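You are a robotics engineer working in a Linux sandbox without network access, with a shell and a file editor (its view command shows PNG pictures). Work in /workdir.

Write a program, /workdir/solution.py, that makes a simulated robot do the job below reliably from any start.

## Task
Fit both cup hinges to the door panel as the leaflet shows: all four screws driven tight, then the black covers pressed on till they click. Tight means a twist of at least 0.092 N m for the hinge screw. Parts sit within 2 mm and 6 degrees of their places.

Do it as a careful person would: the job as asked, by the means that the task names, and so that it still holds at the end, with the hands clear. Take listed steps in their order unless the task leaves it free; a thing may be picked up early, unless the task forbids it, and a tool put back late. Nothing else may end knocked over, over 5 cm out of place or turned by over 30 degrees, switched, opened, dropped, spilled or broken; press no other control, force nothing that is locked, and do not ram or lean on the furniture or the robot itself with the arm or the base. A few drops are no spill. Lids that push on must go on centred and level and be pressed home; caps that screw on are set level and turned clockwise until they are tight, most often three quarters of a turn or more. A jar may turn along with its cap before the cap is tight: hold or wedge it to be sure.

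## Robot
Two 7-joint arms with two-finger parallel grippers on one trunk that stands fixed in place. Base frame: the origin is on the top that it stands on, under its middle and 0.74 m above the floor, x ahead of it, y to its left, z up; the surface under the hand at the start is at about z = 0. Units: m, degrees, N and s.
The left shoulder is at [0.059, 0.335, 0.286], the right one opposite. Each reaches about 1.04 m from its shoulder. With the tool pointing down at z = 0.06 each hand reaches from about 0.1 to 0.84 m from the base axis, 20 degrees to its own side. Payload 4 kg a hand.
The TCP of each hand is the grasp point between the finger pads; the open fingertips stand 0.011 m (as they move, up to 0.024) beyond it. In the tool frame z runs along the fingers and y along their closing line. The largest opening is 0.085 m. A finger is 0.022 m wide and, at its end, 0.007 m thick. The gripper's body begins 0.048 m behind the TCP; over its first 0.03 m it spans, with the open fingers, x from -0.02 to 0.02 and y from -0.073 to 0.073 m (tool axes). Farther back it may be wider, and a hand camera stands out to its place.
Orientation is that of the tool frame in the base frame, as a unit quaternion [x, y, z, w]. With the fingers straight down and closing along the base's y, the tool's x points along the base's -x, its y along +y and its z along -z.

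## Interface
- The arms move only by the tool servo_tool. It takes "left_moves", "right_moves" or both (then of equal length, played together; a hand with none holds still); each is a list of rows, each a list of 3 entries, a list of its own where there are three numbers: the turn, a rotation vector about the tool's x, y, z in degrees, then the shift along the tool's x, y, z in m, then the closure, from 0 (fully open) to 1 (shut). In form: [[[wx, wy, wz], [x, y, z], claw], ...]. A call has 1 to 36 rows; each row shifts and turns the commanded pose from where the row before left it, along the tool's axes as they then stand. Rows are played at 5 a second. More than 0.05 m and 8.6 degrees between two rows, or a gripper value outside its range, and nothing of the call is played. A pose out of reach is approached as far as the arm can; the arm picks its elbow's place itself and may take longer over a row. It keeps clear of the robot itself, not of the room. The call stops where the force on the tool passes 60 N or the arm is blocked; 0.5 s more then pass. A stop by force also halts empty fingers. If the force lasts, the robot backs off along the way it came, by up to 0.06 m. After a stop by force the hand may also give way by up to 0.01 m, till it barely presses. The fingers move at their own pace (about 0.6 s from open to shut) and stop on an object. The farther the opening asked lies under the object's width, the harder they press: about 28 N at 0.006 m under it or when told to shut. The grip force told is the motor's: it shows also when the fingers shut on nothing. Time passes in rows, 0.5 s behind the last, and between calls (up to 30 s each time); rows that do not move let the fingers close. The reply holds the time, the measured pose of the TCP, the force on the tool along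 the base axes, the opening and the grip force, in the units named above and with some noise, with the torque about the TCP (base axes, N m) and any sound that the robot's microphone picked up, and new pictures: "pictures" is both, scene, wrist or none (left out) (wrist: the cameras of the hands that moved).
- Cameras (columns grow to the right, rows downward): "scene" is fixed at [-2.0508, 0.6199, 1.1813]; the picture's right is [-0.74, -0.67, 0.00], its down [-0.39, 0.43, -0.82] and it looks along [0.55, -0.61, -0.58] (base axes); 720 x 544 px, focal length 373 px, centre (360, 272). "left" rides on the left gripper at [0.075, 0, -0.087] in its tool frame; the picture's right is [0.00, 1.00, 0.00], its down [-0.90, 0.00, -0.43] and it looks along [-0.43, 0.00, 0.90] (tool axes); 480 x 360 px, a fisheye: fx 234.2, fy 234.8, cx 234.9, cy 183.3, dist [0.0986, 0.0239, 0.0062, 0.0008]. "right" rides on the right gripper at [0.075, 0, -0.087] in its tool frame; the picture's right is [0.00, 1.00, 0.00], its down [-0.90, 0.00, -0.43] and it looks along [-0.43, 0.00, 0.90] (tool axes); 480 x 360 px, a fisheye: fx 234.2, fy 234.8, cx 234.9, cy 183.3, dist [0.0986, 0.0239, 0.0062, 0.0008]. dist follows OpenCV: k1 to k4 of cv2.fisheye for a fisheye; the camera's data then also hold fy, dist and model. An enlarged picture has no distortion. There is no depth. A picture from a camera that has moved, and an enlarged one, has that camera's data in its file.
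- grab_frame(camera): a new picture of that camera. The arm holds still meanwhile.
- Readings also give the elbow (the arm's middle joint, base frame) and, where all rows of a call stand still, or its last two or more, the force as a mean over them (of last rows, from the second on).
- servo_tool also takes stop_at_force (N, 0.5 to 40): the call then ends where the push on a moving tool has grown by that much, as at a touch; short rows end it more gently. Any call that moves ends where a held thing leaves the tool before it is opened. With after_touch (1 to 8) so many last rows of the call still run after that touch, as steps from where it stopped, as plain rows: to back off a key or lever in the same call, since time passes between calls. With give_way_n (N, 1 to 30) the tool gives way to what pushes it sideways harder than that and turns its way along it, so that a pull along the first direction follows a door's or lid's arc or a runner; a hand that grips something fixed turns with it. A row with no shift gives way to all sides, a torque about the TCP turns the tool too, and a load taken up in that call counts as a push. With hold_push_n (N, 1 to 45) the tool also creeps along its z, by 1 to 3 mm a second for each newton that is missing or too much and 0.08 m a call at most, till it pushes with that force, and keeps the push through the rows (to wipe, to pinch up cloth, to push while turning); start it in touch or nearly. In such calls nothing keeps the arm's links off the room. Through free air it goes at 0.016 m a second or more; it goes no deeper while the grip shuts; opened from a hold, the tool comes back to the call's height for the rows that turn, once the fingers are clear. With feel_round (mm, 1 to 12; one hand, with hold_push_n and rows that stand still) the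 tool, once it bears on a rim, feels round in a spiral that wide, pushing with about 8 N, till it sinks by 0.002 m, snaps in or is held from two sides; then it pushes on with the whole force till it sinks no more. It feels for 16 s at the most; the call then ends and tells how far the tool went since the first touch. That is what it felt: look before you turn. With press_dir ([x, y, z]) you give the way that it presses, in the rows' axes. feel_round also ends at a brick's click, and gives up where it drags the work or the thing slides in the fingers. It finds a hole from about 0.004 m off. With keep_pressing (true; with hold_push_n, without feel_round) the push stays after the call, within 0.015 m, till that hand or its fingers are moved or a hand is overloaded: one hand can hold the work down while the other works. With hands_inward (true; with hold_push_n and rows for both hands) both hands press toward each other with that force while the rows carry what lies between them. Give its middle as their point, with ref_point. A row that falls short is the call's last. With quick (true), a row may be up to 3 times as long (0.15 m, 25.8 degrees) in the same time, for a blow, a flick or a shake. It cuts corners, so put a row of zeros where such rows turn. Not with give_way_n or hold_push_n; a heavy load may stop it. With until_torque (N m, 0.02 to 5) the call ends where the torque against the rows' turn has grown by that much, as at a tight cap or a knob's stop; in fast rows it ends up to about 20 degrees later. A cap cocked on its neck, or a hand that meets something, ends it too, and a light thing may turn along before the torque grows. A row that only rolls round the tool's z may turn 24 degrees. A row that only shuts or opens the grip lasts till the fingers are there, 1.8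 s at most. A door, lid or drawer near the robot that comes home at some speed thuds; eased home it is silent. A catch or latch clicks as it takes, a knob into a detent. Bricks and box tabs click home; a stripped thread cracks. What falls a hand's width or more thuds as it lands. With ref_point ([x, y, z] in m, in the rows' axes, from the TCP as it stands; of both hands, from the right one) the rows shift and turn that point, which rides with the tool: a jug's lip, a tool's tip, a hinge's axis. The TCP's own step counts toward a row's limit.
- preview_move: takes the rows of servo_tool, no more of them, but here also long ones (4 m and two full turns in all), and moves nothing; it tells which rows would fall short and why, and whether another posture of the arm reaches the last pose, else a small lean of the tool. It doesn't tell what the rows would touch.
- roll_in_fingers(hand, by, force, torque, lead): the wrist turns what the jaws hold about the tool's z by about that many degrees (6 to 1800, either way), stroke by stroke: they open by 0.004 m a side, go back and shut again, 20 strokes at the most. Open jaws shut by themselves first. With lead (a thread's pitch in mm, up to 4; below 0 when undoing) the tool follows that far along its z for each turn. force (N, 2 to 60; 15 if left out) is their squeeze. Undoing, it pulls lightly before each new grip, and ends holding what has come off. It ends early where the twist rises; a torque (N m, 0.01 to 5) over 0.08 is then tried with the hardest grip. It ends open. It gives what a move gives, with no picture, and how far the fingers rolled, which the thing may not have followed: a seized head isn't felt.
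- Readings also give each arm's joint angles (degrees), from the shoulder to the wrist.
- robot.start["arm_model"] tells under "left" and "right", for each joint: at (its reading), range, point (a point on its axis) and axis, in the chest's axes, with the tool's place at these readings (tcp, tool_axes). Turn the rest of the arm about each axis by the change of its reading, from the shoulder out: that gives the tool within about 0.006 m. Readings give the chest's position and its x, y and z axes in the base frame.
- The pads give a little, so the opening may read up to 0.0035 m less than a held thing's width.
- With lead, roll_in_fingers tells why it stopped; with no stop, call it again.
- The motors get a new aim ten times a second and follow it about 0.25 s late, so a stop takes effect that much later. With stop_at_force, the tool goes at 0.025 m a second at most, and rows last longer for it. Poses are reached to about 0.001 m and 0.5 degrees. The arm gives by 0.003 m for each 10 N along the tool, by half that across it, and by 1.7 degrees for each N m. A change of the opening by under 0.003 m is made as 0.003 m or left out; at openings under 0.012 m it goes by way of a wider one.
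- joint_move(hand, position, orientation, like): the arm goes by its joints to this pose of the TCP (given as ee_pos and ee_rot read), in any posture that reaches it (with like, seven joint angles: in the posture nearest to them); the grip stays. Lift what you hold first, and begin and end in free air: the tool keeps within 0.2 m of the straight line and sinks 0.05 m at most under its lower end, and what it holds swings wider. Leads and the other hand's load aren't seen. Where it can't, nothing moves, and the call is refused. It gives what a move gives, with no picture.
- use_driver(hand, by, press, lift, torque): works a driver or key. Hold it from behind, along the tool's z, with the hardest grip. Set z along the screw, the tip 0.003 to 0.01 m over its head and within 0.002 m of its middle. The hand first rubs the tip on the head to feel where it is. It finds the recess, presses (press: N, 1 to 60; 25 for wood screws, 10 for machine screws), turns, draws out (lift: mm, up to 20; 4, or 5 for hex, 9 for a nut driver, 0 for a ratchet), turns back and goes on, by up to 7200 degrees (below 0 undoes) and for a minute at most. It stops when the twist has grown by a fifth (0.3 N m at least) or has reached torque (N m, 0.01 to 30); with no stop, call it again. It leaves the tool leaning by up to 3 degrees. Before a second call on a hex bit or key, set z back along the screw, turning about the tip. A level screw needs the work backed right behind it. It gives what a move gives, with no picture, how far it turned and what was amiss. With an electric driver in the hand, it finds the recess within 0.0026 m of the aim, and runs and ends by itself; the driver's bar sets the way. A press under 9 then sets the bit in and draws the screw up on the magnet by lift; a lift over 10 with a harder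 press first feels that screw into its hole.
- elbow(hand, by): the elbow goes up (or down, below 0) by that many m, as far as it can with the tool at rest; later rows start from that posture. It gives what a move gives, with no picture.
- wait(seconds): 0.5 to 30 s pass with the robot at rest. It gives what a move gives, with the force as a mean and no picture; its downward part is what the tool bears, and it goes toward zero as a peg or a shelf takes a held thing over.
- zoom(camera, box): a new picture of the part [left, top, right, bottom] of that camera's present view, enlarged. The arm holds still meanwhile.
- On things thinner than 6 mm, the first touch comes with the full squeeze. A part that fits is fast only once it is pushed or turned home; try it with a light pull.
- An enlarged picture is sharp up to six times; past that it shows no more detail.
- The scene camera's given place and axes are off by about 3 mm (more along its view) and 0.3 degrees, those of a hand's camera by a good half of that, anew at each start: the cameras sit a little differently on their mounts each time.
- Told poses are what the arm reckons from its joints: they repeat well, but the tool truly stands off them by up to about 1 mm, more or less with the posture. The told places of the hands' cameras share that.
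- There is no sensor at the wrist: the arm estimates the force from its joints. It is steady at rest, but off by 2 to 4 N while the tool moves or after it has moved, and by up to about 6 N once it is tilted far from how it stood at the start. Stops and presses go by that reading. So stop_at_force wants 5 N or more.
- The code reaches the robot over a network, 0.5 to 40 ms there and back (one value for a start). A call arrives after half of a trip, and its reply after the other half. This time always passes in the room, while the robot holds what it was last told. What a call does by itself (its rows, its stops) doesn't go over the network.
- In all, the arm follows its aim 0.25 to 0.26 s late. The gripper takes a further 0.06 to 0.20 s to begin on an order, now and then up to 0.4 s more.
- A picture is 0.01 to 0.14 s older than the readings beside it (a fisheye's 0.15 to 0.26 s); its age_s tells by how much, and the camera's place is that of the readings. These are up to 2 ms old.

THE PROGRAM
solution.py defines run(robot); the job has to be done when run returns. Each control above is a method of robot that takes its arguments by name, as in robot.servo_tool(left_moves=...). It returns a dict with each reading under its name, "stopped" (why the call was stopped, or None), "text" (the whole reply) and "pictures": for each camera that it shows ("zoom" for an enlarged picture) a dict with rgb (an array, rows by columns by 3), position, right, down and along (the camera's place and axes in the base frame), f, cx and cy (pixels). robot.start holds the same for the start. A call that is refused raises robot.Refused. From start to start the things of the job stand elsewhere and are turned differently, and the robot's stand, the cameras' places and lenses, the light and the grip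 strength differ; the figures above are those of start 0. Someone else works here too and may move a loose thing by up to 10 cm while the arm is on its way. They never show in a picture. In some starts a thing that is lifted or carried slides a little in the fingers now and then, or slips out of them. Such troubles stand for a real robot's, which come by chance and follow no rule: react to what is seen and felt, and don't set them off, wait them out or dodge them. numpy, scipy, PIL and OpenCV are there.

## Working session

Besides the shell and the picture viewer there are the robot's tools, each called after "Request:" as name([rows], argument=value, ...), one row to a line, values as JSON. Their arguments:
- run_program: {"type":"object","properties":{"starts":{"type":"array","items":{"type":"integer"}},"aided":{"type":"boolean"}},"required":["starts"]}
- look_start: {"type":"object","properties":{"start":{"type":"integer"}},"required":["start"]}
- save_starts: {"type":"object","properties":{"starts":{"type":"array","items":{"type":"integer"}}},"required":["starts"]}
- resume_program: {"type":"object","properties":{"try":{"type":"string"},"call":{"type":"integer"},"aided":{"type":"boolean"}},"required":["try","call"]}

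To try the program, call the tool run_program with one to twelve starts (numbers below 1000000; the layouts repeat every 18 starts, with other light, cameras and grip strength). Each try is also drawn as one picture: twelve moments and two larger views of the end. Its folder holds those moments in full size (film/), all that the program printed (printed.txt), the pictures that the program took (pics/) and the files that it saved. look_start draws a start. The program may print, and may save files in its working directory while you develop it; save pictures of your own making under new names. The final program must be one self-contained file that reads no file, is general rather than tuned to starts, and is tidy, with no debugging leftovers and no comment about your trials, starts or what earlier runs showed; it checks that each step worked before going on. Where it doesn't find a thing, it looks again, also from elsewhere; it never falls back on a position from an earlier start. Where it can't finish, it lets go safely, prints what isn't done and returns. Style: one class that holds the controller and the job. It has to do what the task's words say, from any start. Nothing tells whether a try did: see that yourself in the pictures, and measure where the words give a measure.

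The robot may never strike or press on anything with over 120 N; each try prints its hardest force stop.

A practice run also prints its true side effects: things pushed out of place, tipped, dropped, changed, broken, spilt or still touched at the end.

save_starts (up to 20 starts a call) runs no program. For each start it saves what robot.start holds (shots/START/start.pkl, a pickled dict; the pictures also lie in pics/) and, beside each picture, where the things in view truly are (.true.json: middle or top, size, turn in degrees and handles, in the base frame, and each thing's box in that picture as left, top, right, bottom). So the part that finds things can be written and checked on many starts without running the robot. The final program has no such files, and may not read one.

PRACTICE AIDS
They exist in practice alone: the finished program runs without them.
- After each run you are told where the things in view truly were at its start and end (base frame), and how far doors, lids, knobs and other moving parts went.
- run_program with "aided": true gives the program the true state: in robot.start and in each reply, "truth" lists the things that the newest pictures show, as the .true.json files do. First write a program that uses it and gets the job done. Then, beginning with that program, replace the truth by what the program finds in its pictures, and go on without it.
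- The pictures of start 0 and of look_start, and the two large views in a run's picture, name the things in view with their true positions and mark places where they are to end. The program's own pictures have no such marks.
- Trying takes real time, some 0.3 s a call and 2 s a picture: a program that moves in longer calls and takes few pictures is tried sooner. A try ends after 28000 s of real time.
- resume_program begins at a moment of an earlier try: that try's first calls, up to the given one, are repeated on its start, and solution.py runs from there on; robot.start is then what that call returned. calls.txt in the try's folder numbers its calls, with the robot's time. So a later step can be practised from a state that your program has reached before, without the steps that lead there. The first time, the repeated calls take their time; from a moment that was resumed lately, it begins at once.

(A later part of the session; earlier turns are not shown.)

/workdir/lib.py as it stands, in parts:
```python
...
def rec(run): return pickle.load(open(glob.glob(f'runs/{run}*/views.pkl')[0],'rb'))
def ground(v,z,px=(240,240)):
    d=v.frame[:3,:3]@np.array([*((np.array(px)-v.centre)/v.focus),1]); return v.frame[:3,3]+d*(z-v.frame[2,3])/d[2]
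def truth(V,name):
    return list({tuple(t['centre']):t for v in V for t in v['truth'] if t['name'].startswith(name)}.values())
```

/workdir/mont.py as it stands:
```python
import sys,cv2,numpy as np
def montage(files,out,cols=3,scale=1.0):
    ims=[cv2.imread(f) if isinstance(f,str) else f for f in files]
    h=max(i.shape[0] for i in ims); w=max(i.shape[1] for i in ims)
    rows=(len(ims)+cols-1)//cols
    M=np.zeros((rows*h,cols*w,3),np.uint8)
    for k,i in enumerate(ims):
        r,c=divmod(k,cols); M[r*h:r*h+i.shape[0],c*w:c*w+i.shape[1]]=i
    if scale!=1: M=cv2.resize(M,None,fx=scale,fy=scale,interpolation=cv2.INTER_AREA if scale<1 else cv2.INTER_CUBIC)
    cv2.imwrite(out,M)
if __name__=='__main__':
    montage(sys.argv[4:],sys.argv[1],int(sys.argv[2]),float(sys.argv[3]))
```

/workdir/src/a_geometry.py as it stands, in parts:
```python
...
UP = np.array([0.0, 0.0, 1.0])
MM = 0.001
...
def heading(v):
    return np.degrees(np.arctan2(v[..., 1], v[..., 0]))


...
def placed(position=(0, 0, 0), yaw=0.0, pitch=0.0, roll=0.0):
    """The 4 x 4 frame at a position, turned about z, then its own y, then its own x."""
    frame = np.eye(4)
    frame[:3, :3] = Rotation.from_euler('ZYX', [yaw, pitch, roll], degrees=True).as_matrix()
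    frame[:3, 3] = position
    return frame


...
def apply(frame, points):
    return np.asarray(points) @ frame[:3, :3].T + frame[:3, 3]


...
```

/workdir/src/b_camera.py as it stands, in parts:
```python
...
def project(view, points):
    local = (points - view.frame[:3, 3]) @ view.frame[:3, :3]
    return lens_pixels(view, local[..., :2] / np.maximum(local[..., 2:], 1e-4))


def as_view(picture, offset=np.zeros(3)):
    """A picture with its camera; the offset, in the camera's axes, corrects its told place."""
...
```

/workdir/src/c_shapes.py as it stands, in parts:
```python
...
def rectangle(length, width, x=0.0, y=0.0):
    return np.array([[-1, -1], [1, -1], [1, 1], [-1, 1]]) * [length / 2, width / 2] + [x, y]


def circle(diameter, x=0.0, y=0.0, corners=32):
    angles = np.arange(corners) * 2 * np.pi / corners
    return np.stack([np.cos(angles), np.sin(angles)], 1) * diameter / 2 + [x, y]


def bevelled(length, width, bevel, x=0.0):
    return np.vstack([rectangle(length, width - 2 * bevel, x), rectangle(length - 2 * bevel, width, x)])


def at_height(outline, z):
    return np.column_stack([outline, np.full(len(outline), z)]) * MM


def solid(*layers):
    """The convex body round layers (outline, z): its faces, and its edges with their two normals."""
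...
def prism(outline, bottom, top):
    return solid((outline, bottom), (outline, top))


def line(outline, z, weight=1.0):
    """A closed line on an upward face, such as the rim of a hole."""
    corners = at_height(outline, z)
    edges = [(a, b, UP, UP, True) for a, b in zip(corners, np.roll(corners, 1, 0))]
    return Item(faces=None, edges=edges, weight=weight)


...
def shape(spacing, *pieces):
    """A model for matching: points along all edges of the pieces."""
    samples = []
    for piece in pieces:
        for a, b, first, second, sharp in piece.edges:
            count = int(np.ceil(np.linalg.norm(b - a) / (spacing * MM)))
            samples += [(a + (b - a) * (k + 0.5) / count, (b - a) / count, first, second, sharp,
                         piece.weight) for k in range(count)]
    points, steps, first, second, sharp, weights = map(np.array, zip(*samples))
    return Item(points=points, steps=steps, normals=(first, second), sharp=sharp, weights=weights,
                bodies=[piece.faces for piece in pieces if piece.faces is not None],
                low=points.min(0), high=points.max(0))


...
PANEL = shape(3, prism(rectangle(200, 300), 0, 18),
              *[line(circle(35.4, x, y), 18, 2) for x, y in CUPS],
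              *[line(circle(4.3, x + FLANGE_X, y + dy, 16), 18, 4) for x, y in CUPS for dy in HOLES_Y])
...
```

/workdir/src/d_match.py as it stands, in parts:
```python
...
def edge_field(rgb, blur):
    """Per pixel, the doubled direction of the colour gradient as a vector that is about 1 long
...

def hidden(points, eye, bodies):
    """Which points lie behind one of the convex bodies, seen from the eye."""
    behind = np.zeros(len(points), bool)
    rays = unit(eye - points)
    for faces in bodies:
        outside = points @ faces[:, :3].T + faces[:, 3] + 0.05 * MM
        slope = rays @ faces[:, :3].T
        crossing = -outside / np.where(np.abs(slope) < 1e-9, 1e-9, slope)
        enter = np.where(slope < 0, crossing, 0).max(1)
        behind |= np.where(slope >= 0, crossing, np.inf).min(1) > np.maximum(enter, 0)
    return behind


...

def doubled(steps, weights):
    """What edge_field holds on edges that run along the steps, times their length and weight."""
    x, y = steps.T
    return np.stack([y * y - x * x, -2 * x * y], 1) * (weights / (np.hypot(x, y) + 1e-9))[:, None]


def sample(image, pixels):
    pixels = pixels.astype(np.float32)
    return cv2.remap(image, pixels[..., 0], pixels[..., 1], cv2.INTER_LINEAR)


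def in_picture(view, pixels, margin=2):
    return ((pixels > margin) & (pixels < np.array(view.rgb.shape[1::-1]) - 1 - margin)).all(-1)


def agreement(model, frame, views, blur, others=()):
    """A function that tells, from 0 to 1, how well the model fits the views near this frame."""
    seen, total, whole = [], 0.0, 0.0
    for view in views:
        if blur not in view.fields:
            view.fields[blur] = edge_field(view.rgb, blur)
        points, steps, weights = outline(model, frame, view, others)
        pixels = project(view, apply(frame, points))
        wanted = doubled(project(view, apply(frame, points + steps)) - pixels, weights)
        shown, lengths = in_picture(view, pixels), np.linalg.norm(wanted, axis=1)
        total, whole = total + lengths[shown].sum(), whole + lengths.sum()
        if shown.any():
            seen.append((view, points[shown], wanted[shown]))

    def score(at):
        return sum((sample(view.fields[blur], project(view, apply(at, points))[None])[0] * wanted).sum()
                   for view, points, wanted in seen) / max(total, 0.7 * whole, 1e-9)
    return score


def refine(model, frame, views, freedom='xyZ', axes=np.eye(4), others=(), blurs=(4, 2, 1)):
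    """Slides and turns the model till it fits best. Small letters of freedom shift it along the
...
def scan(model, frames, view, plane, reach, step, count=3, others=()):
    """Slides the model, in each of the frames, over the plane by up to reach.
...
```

View /workdir/pics/m1.png

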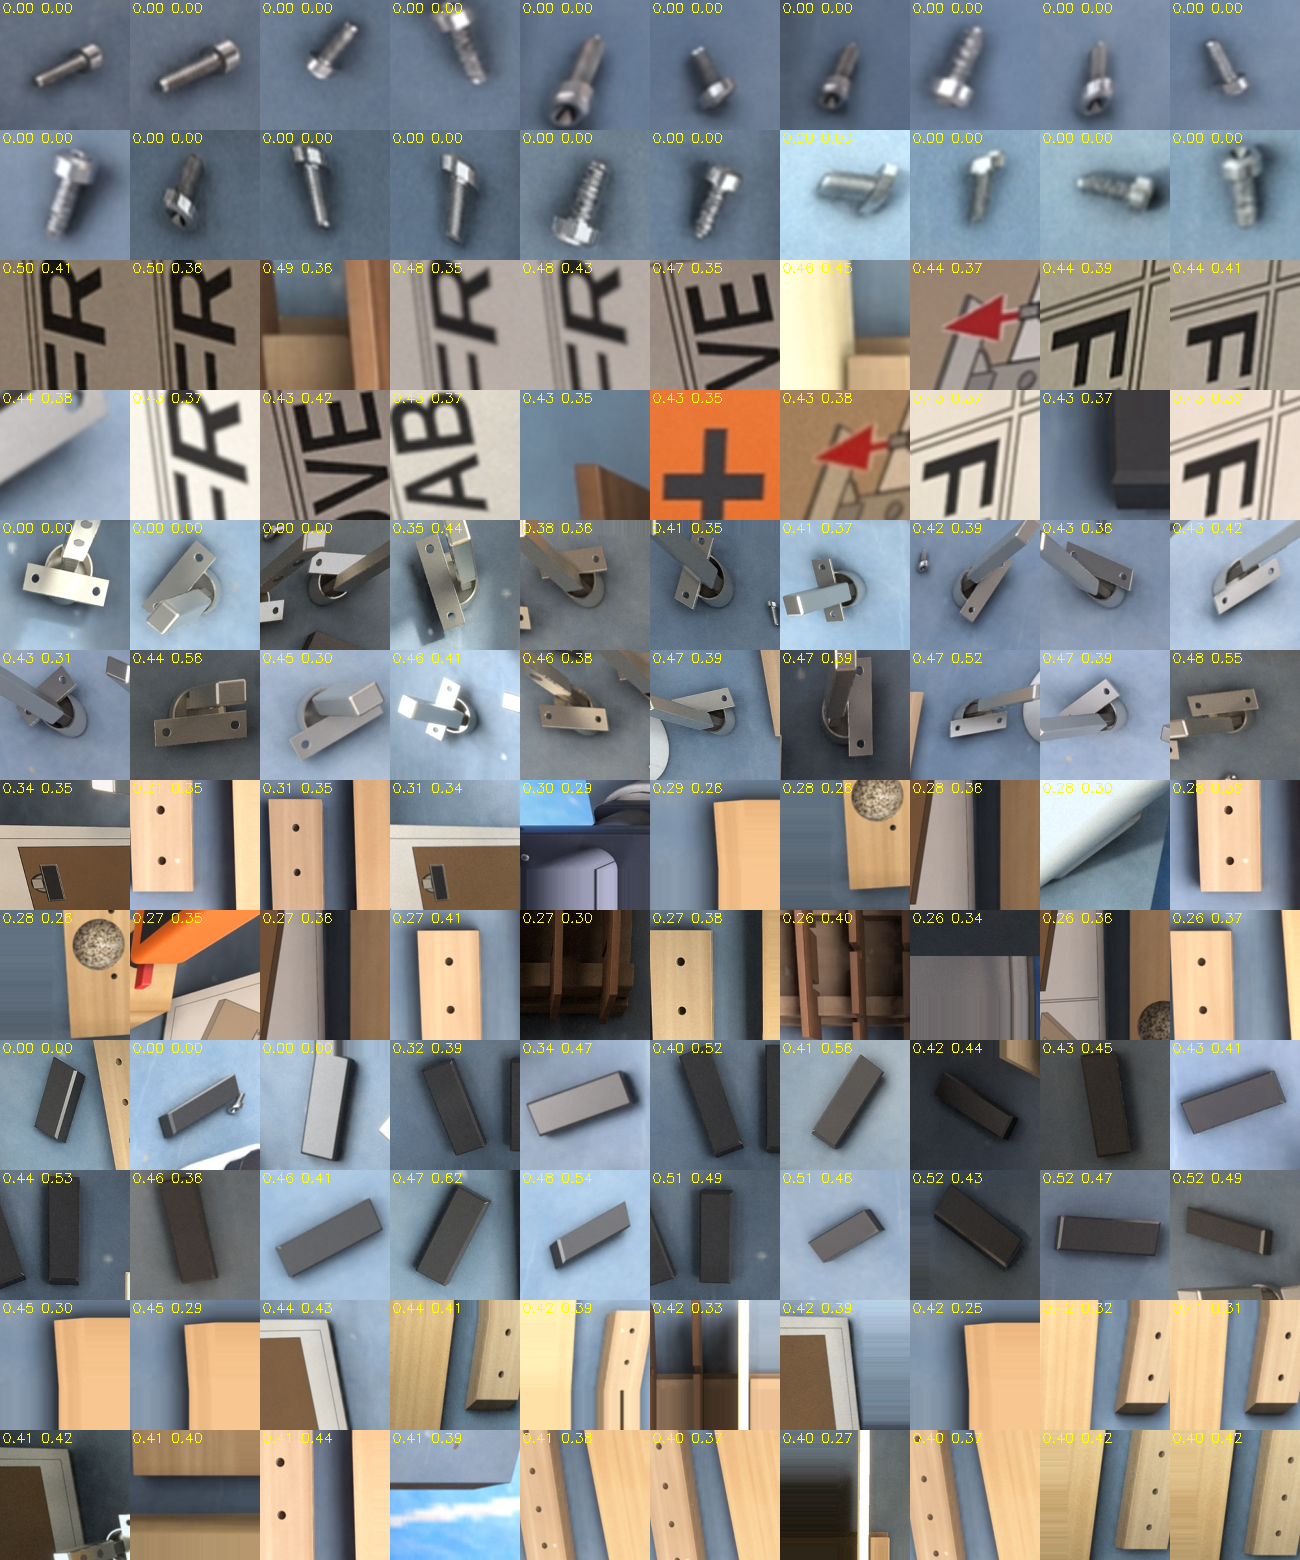

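```bash
cd /workdir
python mont.py pics/m1.png 4 0.9 runs/004_start0/v00[24]*.png runs/011_start0/v00[1246]*.png runs/014_start0/v001*.png runs/010_start0/v004*.png; python - <<'E'
from lib import *
V=rec('016_start36')
for t in {t['name']+str(t['centre']):t for v in V for t in v['truth']}.values():
    if 'hinge ' not in t['name'] and 'cup' not in t['name']: print(t['name'][:30],t['centre'],t.get('size'),t.get('yaw'),t.get('tilt'))
E
```

```text
laminated door panel [0.305, 0.115, 0.009] [0.3, 0.2, 0.018] -90.0 0
left drawer side [0.331, -0.73, 0.031] [0.014, 0.152, 0.062] -92.0 0
oak drawer front [0.189, -0.565, 0.031] [0.232, 0.062, 0.018] -90.0 90
dovetailed drawer leaflet [0.589, -0.64, 0.133] [0.42, 0.193, 0.265] -90.0 0
electric cross screwdriver [0.38, 0.332, 0.159] [0.042, 0.042, 0.134] 0.0 0
plywood drawer bottom [0.422, -0.32, 0.084] [0.193, 0.143, 0.005] -90.0 93
way bar (green end pushed in:  [0.38, 0.327, 0.108] None None None
short divider [0.317, -0.32, 0.032] [0.117, 0.005, 0.04] -90.0 0
short divider [0.281, -0.32, 0.032] [0.117, 0.005, 0.04] -90.0 0
cross screwdriver [0.3, 0.413, 0.015] [0.204, 0.034, 0.031] 0.0 0
short divider [0.245, -0.32, 0.032] [0.117, 0.005, 0.04] -90.0 0
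long divider [0.353, -0.32, 0.032] [0.188, 0.005, 0.04] -90.0 0
tool block [0.38, 0.333, 0.035] [0.105, 0.07, 0.07] 0.0 0
door hinges leaflet [0.556, 0.133, 0.133] [0.42, 0.193, 0.265] -92.0 0
screw block [0.145, 0.115, 0.008] [0.136, 0.04, 0.016] -90.0 0
divider rack [0.335, -0.32, 0.013] [0.092, 0.216, 0.026] -90.0 0
long divider [0.389, -0.32, 0.032] [0.188, 0.005, 0.04] -90.0 0
electric cross screwdriver sha [0.38, 0.333, 0.055] None None None
```

View /workdir/pics/m1.png

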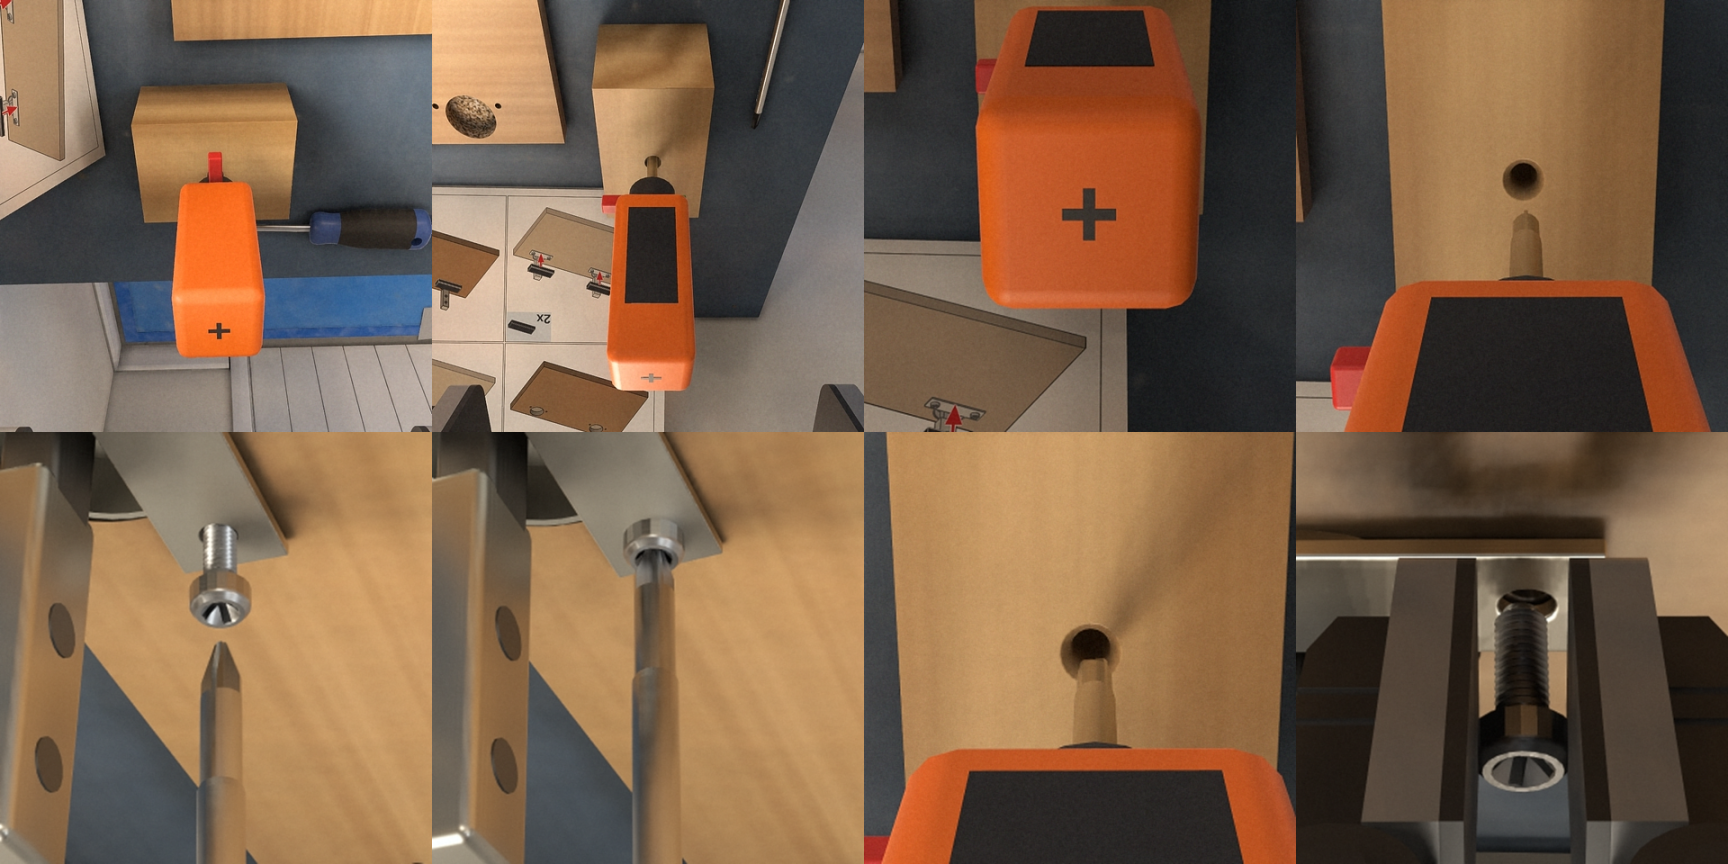

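```bash
cd /workdir && python - <<'E'
s=open('src/c_shapes.py').read()
s=s.replace('''def line(outline, z, weight=1.0):
    """A closed line on an upward face, such as the rim of a hole."""
    corners = at_height(outline, z)
    edges = [(a, b, UP, UP, True) for a, b in zip(corners, np.roll(corners, 1, 0))]
    return Item(faces=None, edges=edges, weight=weight)
''','''def loop(corners, normal=UP, weight=1.0):
    """A closed line, seen from the side that the normal points to."""
    edges = [(a, b, normal, normal, True) for a, b in zip(corners, np.roll(corners, 1, 0))]
    return Item(faces=None, edges=edges, weight=weight)


def line(outline, z, weight=1.0):
    """A closed line on an upward face, such as the rim of a hole."""
    return loop(at_height(outline, z), UP, weight)


def sheet(width, foot, top, normal=UP):
    """The rim of a standing rectangle whose lower and upper edges run along y at (x, z)."""
    return loop(np.array([[x, side * width / 2, z] for (x, z), side in
                          ((foot, -1), (foot, 1), (top, 1), (top, -1))]) * MM, normal)
''')
s+='''CROSS = np.array([[x * a - y * b, x * b + y * a] for a, b in ((1, 0), (0, 1), (-1, 0), (0, -1))
                  for x, y in ((6, -1.1), (6, 1.1), (1.1, 1.1))])
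HANDLE = [solid((bevelled(38, 38, 2), 86), (bevelled(42, 42, 2.5), 88.5),
                (bevelled(42, 42, 2.5), 217.5), (bevelled(37, 37, 2), 220)), line(CROSS, 220, 3),
          *[sheet(28, (21 * side, 96), (21 * side, 186), np.array([side, 0, 0])) for side in (-1, 1)]]
DRIVER = shape(2, *HANDLE)
BIT = shape(0.5, solid((circle(1), 0), (circle(5), 6), (circle(5), 16)), prism(circle(6.2), 16, 70))
BLOCK = shape(2, prism(rectangle(105, 70), 0, 70), line(circle(11), 70, 3))
SCREW_BLOCK = shape(3, prism(rectangle(40, 136), 0, 16), *[line(circle(5, 0, y, 12), 16, 3) for y in (-48, -16, 16, 48)])
LEAFLET = shape(12, sheet(420, (-96.5, 1), (96.5, 264)))
RACK = shape(8, sheet(193, (90, 13), (84, 155)),
             *[line(rectangle(5, length, x), 52) for x, length in ((54, 188), (18, 188), (-18, 117), (-54, 117), (-90, 117))])

'''
open('src/c_shapes.py','w').write(s)
s=open('src/d_match.py').read()
s=s.replace('''def doubled(steps, weights):
    """What edge_field holds on edges that run along the steps, times their length and weight."""
    x, y = steps.T
    return np.stack([y * y - x * x, -2 * x * y], 1) * (weights / (np.hypot(x, y) + 1e-9))[:, None]
''','''def doubled(steps, weights):
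    """What edge_field holds on edges that run along the steps, times their length and weight."""
    x, y = steps[..., 0], steps[..., 1]
    return np.stack([y * y - x * x, -2 * x * y], -1) * (weights / (np.hypot(x, y) + 1e-9))[..., None]
''')
s=s.replace('''        if blur not in view.fields:
            view.fields[blur] = edge_field(view.rgb, blur)
        points, steps''','''        points, steps''').replace("sample(view.fields[blur], project","sample(edges_of(view, blur), project")
s=s.replace('''def hidden(''','''def edges_of(view, blur):
    if blur not in view.fields:
        view.fields[blur] = edge_field(view.rgb, blur)
    return view.fields[blur]


def hidden(''')
s+='''
def sweep(model, views, places, yaws, count):
    """Tries a large model at many places in all views at once. Gives the best few frames."""
    scores = np.zeros((len(yaws),) + places.shape[:2])
    kept = slice(None, None, max(1, len(model.points) // 90))
    for score, yaw in zip(scores, yaws):
        turn, found, total = placed(yaw=yaw), 0.0, 0.0
        points = places.reshape(-1, 1, 3) + apply(turn, model.points[kept])
        for view in views:
            pixels = project(view, points)
            wanted = doubled(project(view, points + apply(turn, model.steps[kept])) - pixels,
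                             in_picture(view, pixels))
            found = found + (sample(edges_of(view, 3), pixels) * wanted).sum((1, 2))
            total = total + np.linalg.norm(wanted, axis=2).sum(1)
        score[:] = (found / np.sqrt(total + 0.2 * total.max())).reshape(score.shape)
    crests = np.argwhere(scores == ndimage.maximum_filter(scores, 5))
    crests = crests[np.argsort(-scores[tuple(crests.T)])[:count]]
    return [placed(places[row, column], yaws[k]) for k, row, column in crests]

'''
open('src/d_match.py','w').write(s)
E
cat > t6.py <<'E'
from lib import *
TOP=shape(4,line(rectangle(105,70),70),line(rectangle(40,40),226),*[sheet(40,(20*k,94),(20*k,224)) for k in (-1,1)])
SB=shape(4,line(rectangle(40,136),16))
ims=[]
for st in range(36,45)[int(sys.argv[1])::2]:
    V=rec(f'016_start{st}'); W=[as_view(r['pic']) for r in V if r['tag']=='wide']
    for v in W: v.rgb=v.rgb[:205]
    t=time.time(); out=[]
    for v in W:
        c=ground(v,.018,(235,100))
        out+=[(s,f,v) for s,f in scan(PANEL,[placed(c*[1,1,0],y) for y in range(-40,41,4)],v,placed(c),0.3,0.003,2)]
    out.sort(key=lambda a:-a[0]); r=[refine(PANEL,f,[v],blurs=(2,1)) for s,f,v in out[:5]]
    f,s=max(r,key=lambda a:a[1]); T=truth(V,'lamin')[0]
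    print(st,'panel',(f[:2,3]*1000-np.array(T['centre'][:2])*1000).round(),round(heading(f[:3,0])-T['yaw']-90,1),np.round([a[0] for a in out[:5]],2),np.round([a[1] for a in r],2),round(time.time()-t,1))
    x,y=np.meshgrid(np.arange(0.05,.72,.01),f[1,3]+np.arange(-.6,.5,.01)); G=np.dstack([x,y,0*x])
    for name,m,fine,tn,yaws in (('leaf',LEAFLET,LEAFLET,'door hinges',(-3,0,3)),('rack',RACK,RACK,'divider rack',(0,)),('block',TOP,shape(3,prism(rectangle(105,70),0,70),*HANDLE),'tool block',(0,)),('sb',SB,SCREW_BLOCK,'screw block',(-8,0,8))):
        t=time.time(); r=[refine(fine,g,W,blurs=(3,1.5)) for g in sweep(m,W,G,yaws,5)]
        T=truth(V,tn)[0]; print('   ',name,[((g[:2,3]*1000-np.array(T['centre'][:2])*1000).round().astype(int).tolist(),round(float(s),2)) for g,s in r],round(time.time()-t,1))
E
python t6.py 0 > /tmp/a.txt & python t6.py 1; wait; cat /tmp/a.txt
```

```text
37 panel [ 0. -0.] -0.3 [0.53 0.38 0.32 0.32 0.27] [0.72 0.67 0.59 0.2  0.36] 2.9
    leaf [([1, -5], 0.13), ([-228, -43], 0.08), ([-231, 62], 0.09), ([2, 135], 0.08), ([-225, 10], 0.09)] 10.1
    rack [([-125, 435], 0.1), ([-1, 0], 0.13), ([218, 282], 0.07), ([76, 382], 0.09), ([-191, 395], 0.09)] 2.6
    block [([0, 0], 0.12), ([-40, -636], 0.03), ([18, -649], 0.01), ([13, -299], 0.02), ([-40, -64], 0.02)] 3.0
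    sb [([-1, 1], 0.33), ([124, -97], 0.14), ([285, -100], 0.15), ([287, -18], 0.12), ([286, -51], 0.13)] 6.7
39 panel [ 1. -3.] 0.2 [0.54 0.37 0.37 0.27 0.27] [0.73 0.66 0.62 0.32 0.27] 2.9
    leaf [([0, -2], 0.14), ([1, 142], 0.09), ([0, -143], 0.08), ([-250, 56], 0.07), ([15, -424], 0.06)] 9.9
    rack [([196, 338], 0.07), ([-128, 433], 0.1), ([56, 436], 0.09), ([55, 475], 0.09), ([87, 384], 0.08)] 2.4
    block [([0, 4], 0.07), ([126, -387], 0.01), ([34, 0], 0.03), ([-240, 98], 0.02), ([-194, 101], 0.02)] 2.7
    sb [([315, -16], 0.17), ([-2, 3], 0.31), ([305, -86], 0.16), ([277, -2], 0.11), ([263, -88], 0.12)] 7.0
41 panel [2. 1.] -0.3 [0.53 0.31 0.27 0.26 0.26] [0.73 0.26 0.18 0.25 0.22] 2.8
    leaf [([-327, -609], 0.09), ([-326, -554], 0.08), ([2, -12], 0.06), ([-262, -636], 0.06), ([21, -648], 0.05)] 8.3
    rack [([280, 65], 0.12), ([2, 4], 0.16), ([165, 6], 0.09), ([197, 19], 0.08), ([124, 13], 0.07)] 1.8
    block [([143, -778], 0.03), ([8, -378], 0.03), ([-221, -437], 0.01), ([-242, -395], 0.02), ([-90, -46], 0.01)] 2.0
    sb [([3, 0], 0.16), ([516, -400], 0.12), ([43, -1], 0.09), ([422, -369], 0.08), ([288, -65], 0.11)] 5.2
43 panel [-2. -1.] 0.4 [0.42 0.37 0.34 0.27 0.25] [0.57 0.67 0.65 0.09 0.17] 2.2
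    leaf [([-2, -9], 0.14), ([-1, 140], 0.08), ([-308, -83], 0.09), ([-309, 40], 0.09), ([-309, -51], 0.09)] 7.4
    rack [([261, 91], 0.13), ([361, 108], 0.11), ([361, 70], 0.11), ([326, 122], 0.1), ([326, 76], 0.1)] 1.8
    block [([-5, -2], 0.1), ([87, 285], 0.03), ([38, 3], 0.03), ([48, 277], 0.04), ([-120, 265], 0.03)] 1.9
    sb [([-2, -2], 0.31), ([223, 13], 0.14), ([64, -73], 0.12), ([226, -69], 0.15), ([372, -127], 0.09)] 4.4
36 panel [-1.  7.] -0.3 [0.52 0.49 0.31 0.29 0.27] [0.73 0.7  0.53 0.37 0.38] 2.6
    leaf [([1, 0], 0.14), ([-2, -123], 0.08), ([-41, 3], 0.14), ([6, 142], 0.09), ([-266, 7], 0.1)] 10.2
    rack [([2, 0], 0.14), ([-122, 430], 0.14), ([74, 439], 0.1), ([74, 416], 0.11), ([38, 4], 0.1)] 2.6
    block [([-2, -1], 0.08), ([102, -309], 0.03), ([98, -351], 0.02), ([58, -352], 0.03), ([101, -237], 0.02)] 2.9
    sb [([0, 6], 0.35), ([265, -401], 0.12), ([39, 0], 0.21), ([227, -410], 0.11), ([297, 102], 0.1)] 6.6
38 panel [ 0. -4.] -0.6 [0.48 0.34 0.29 0.29 0.23] [0.63 0.53 0.58 0.21 0.15] 2.7
    leaf [([1, -1], 0.11), ([2, 128], 0.08), ([-297, 45], 0.09), ([0, -144], 0.07), ([-73, 10], 0.07)] 9.9
    rack [([84, 362], 0.09), ([239, 320], 0.07), ([-2, 1], 0.11), ([-169, 429], 0.09), ([-134, 430], 0.08)] 2.6
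    block [([0, 3], 0.06), ([44, -259], 0.02), ([43, 5], 0.04), ([-15, -651], 0.02), ([-185, 266], 0.02)] 2.7
    sb [([-1, 0], 0.26), ([356, 9], 0.11), ([32, -3], 0.08), ([315, -143], 0.11), ([315, -56], 0.1)] 6.9
40 panel [-3.  1.] -0.2 [0.54 0.33 0.29 0.28 0.26] [0.77 0.57 0.27 0.58 0.25] 2.4
    leaf [([4, -2], 0.1), ([-36, 0], 0.1), ([-40, 140], 0.08), ([-1, 135], 0.06), ([-9, -269], 0.06)] 8.3
    rack [([173, 24], 0.11), ([1, -1], 0.17), ([280, 69], 0.1), ([46, 406], 0.1), ([-162, 445], 0.11)] 2.2
    block [([68, -457], 0.02), ([-38, -16], 0.02), ([65, -68], 0.03), ([-20, -523], 0.03), ([1, 1], 0.07)] 2.5
    sb [([-1, 1], 0.31), ([270, 42], 0.13), ([64, 3], 0.13), ([67, -71], 0.15), ([273, -52], 0.12)] 5.3
42 panel [-2.  2.] 0.5 [0.52 0.37 0.37 0.28 0.26] [0.69 0.69 0.69 0.2  0.19] 1.8
    leaf [([-1, -1], 0.14), ([-76, 9], 0.07), ([-292, 44], 0.09), ([0, -27], 0.09), ([-3, 142], 0.09)] 7.7
    rack [([275, 112], 0.12), ([275, 42], 0.11), ([-167, 428], 0.11), ([193, 329], 0.07), ([304, 111], 0.08)] 1.8
    block [([-3, 1], 0.09), ([41, 6], 0.04), ([-2, -22], 0.04), ([43, -253], 0.0), ([130, -387], 0.03)] 1.9
    sb [([-2, 1], 0.35), ([36, 1], 0.15), ([515, -295], 0.14), ([245, -74], 0.17), ([84, -87], 0.16)] 4.6
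44 panel [-3.  1.] 0.3 [0.5  0.45 0.31 0.3  0.27] [0.71 0.67 0.52 0.34 0.24] 1.6
    leaf [([0, 1], 0.12), ([0, 135], 0.08), ([-99, -419], 0.08), ([-39, -419], 0.07), ([-319, 21], 0.06)] 7.1
    rack [([55, 402], 0.1), ([-2, -1], 0.12), ([275, 81], 0.09), ([276, 35], 0.08), ([74, 12], 0.07)] 2.1
    block [([-4, -3], 0.08), ([127, -448], 0.04), ([-87, -422], 0.03), ([117, -326], 0.02), ([85, -450], 0.04)] 2.1
    sb [([-2, 1], 0.33), ([-2, 1], 0.33), ([233, 86], 0.14), ([28, -4], 0.13), ([355, -143], 0.15)] 4.5
```

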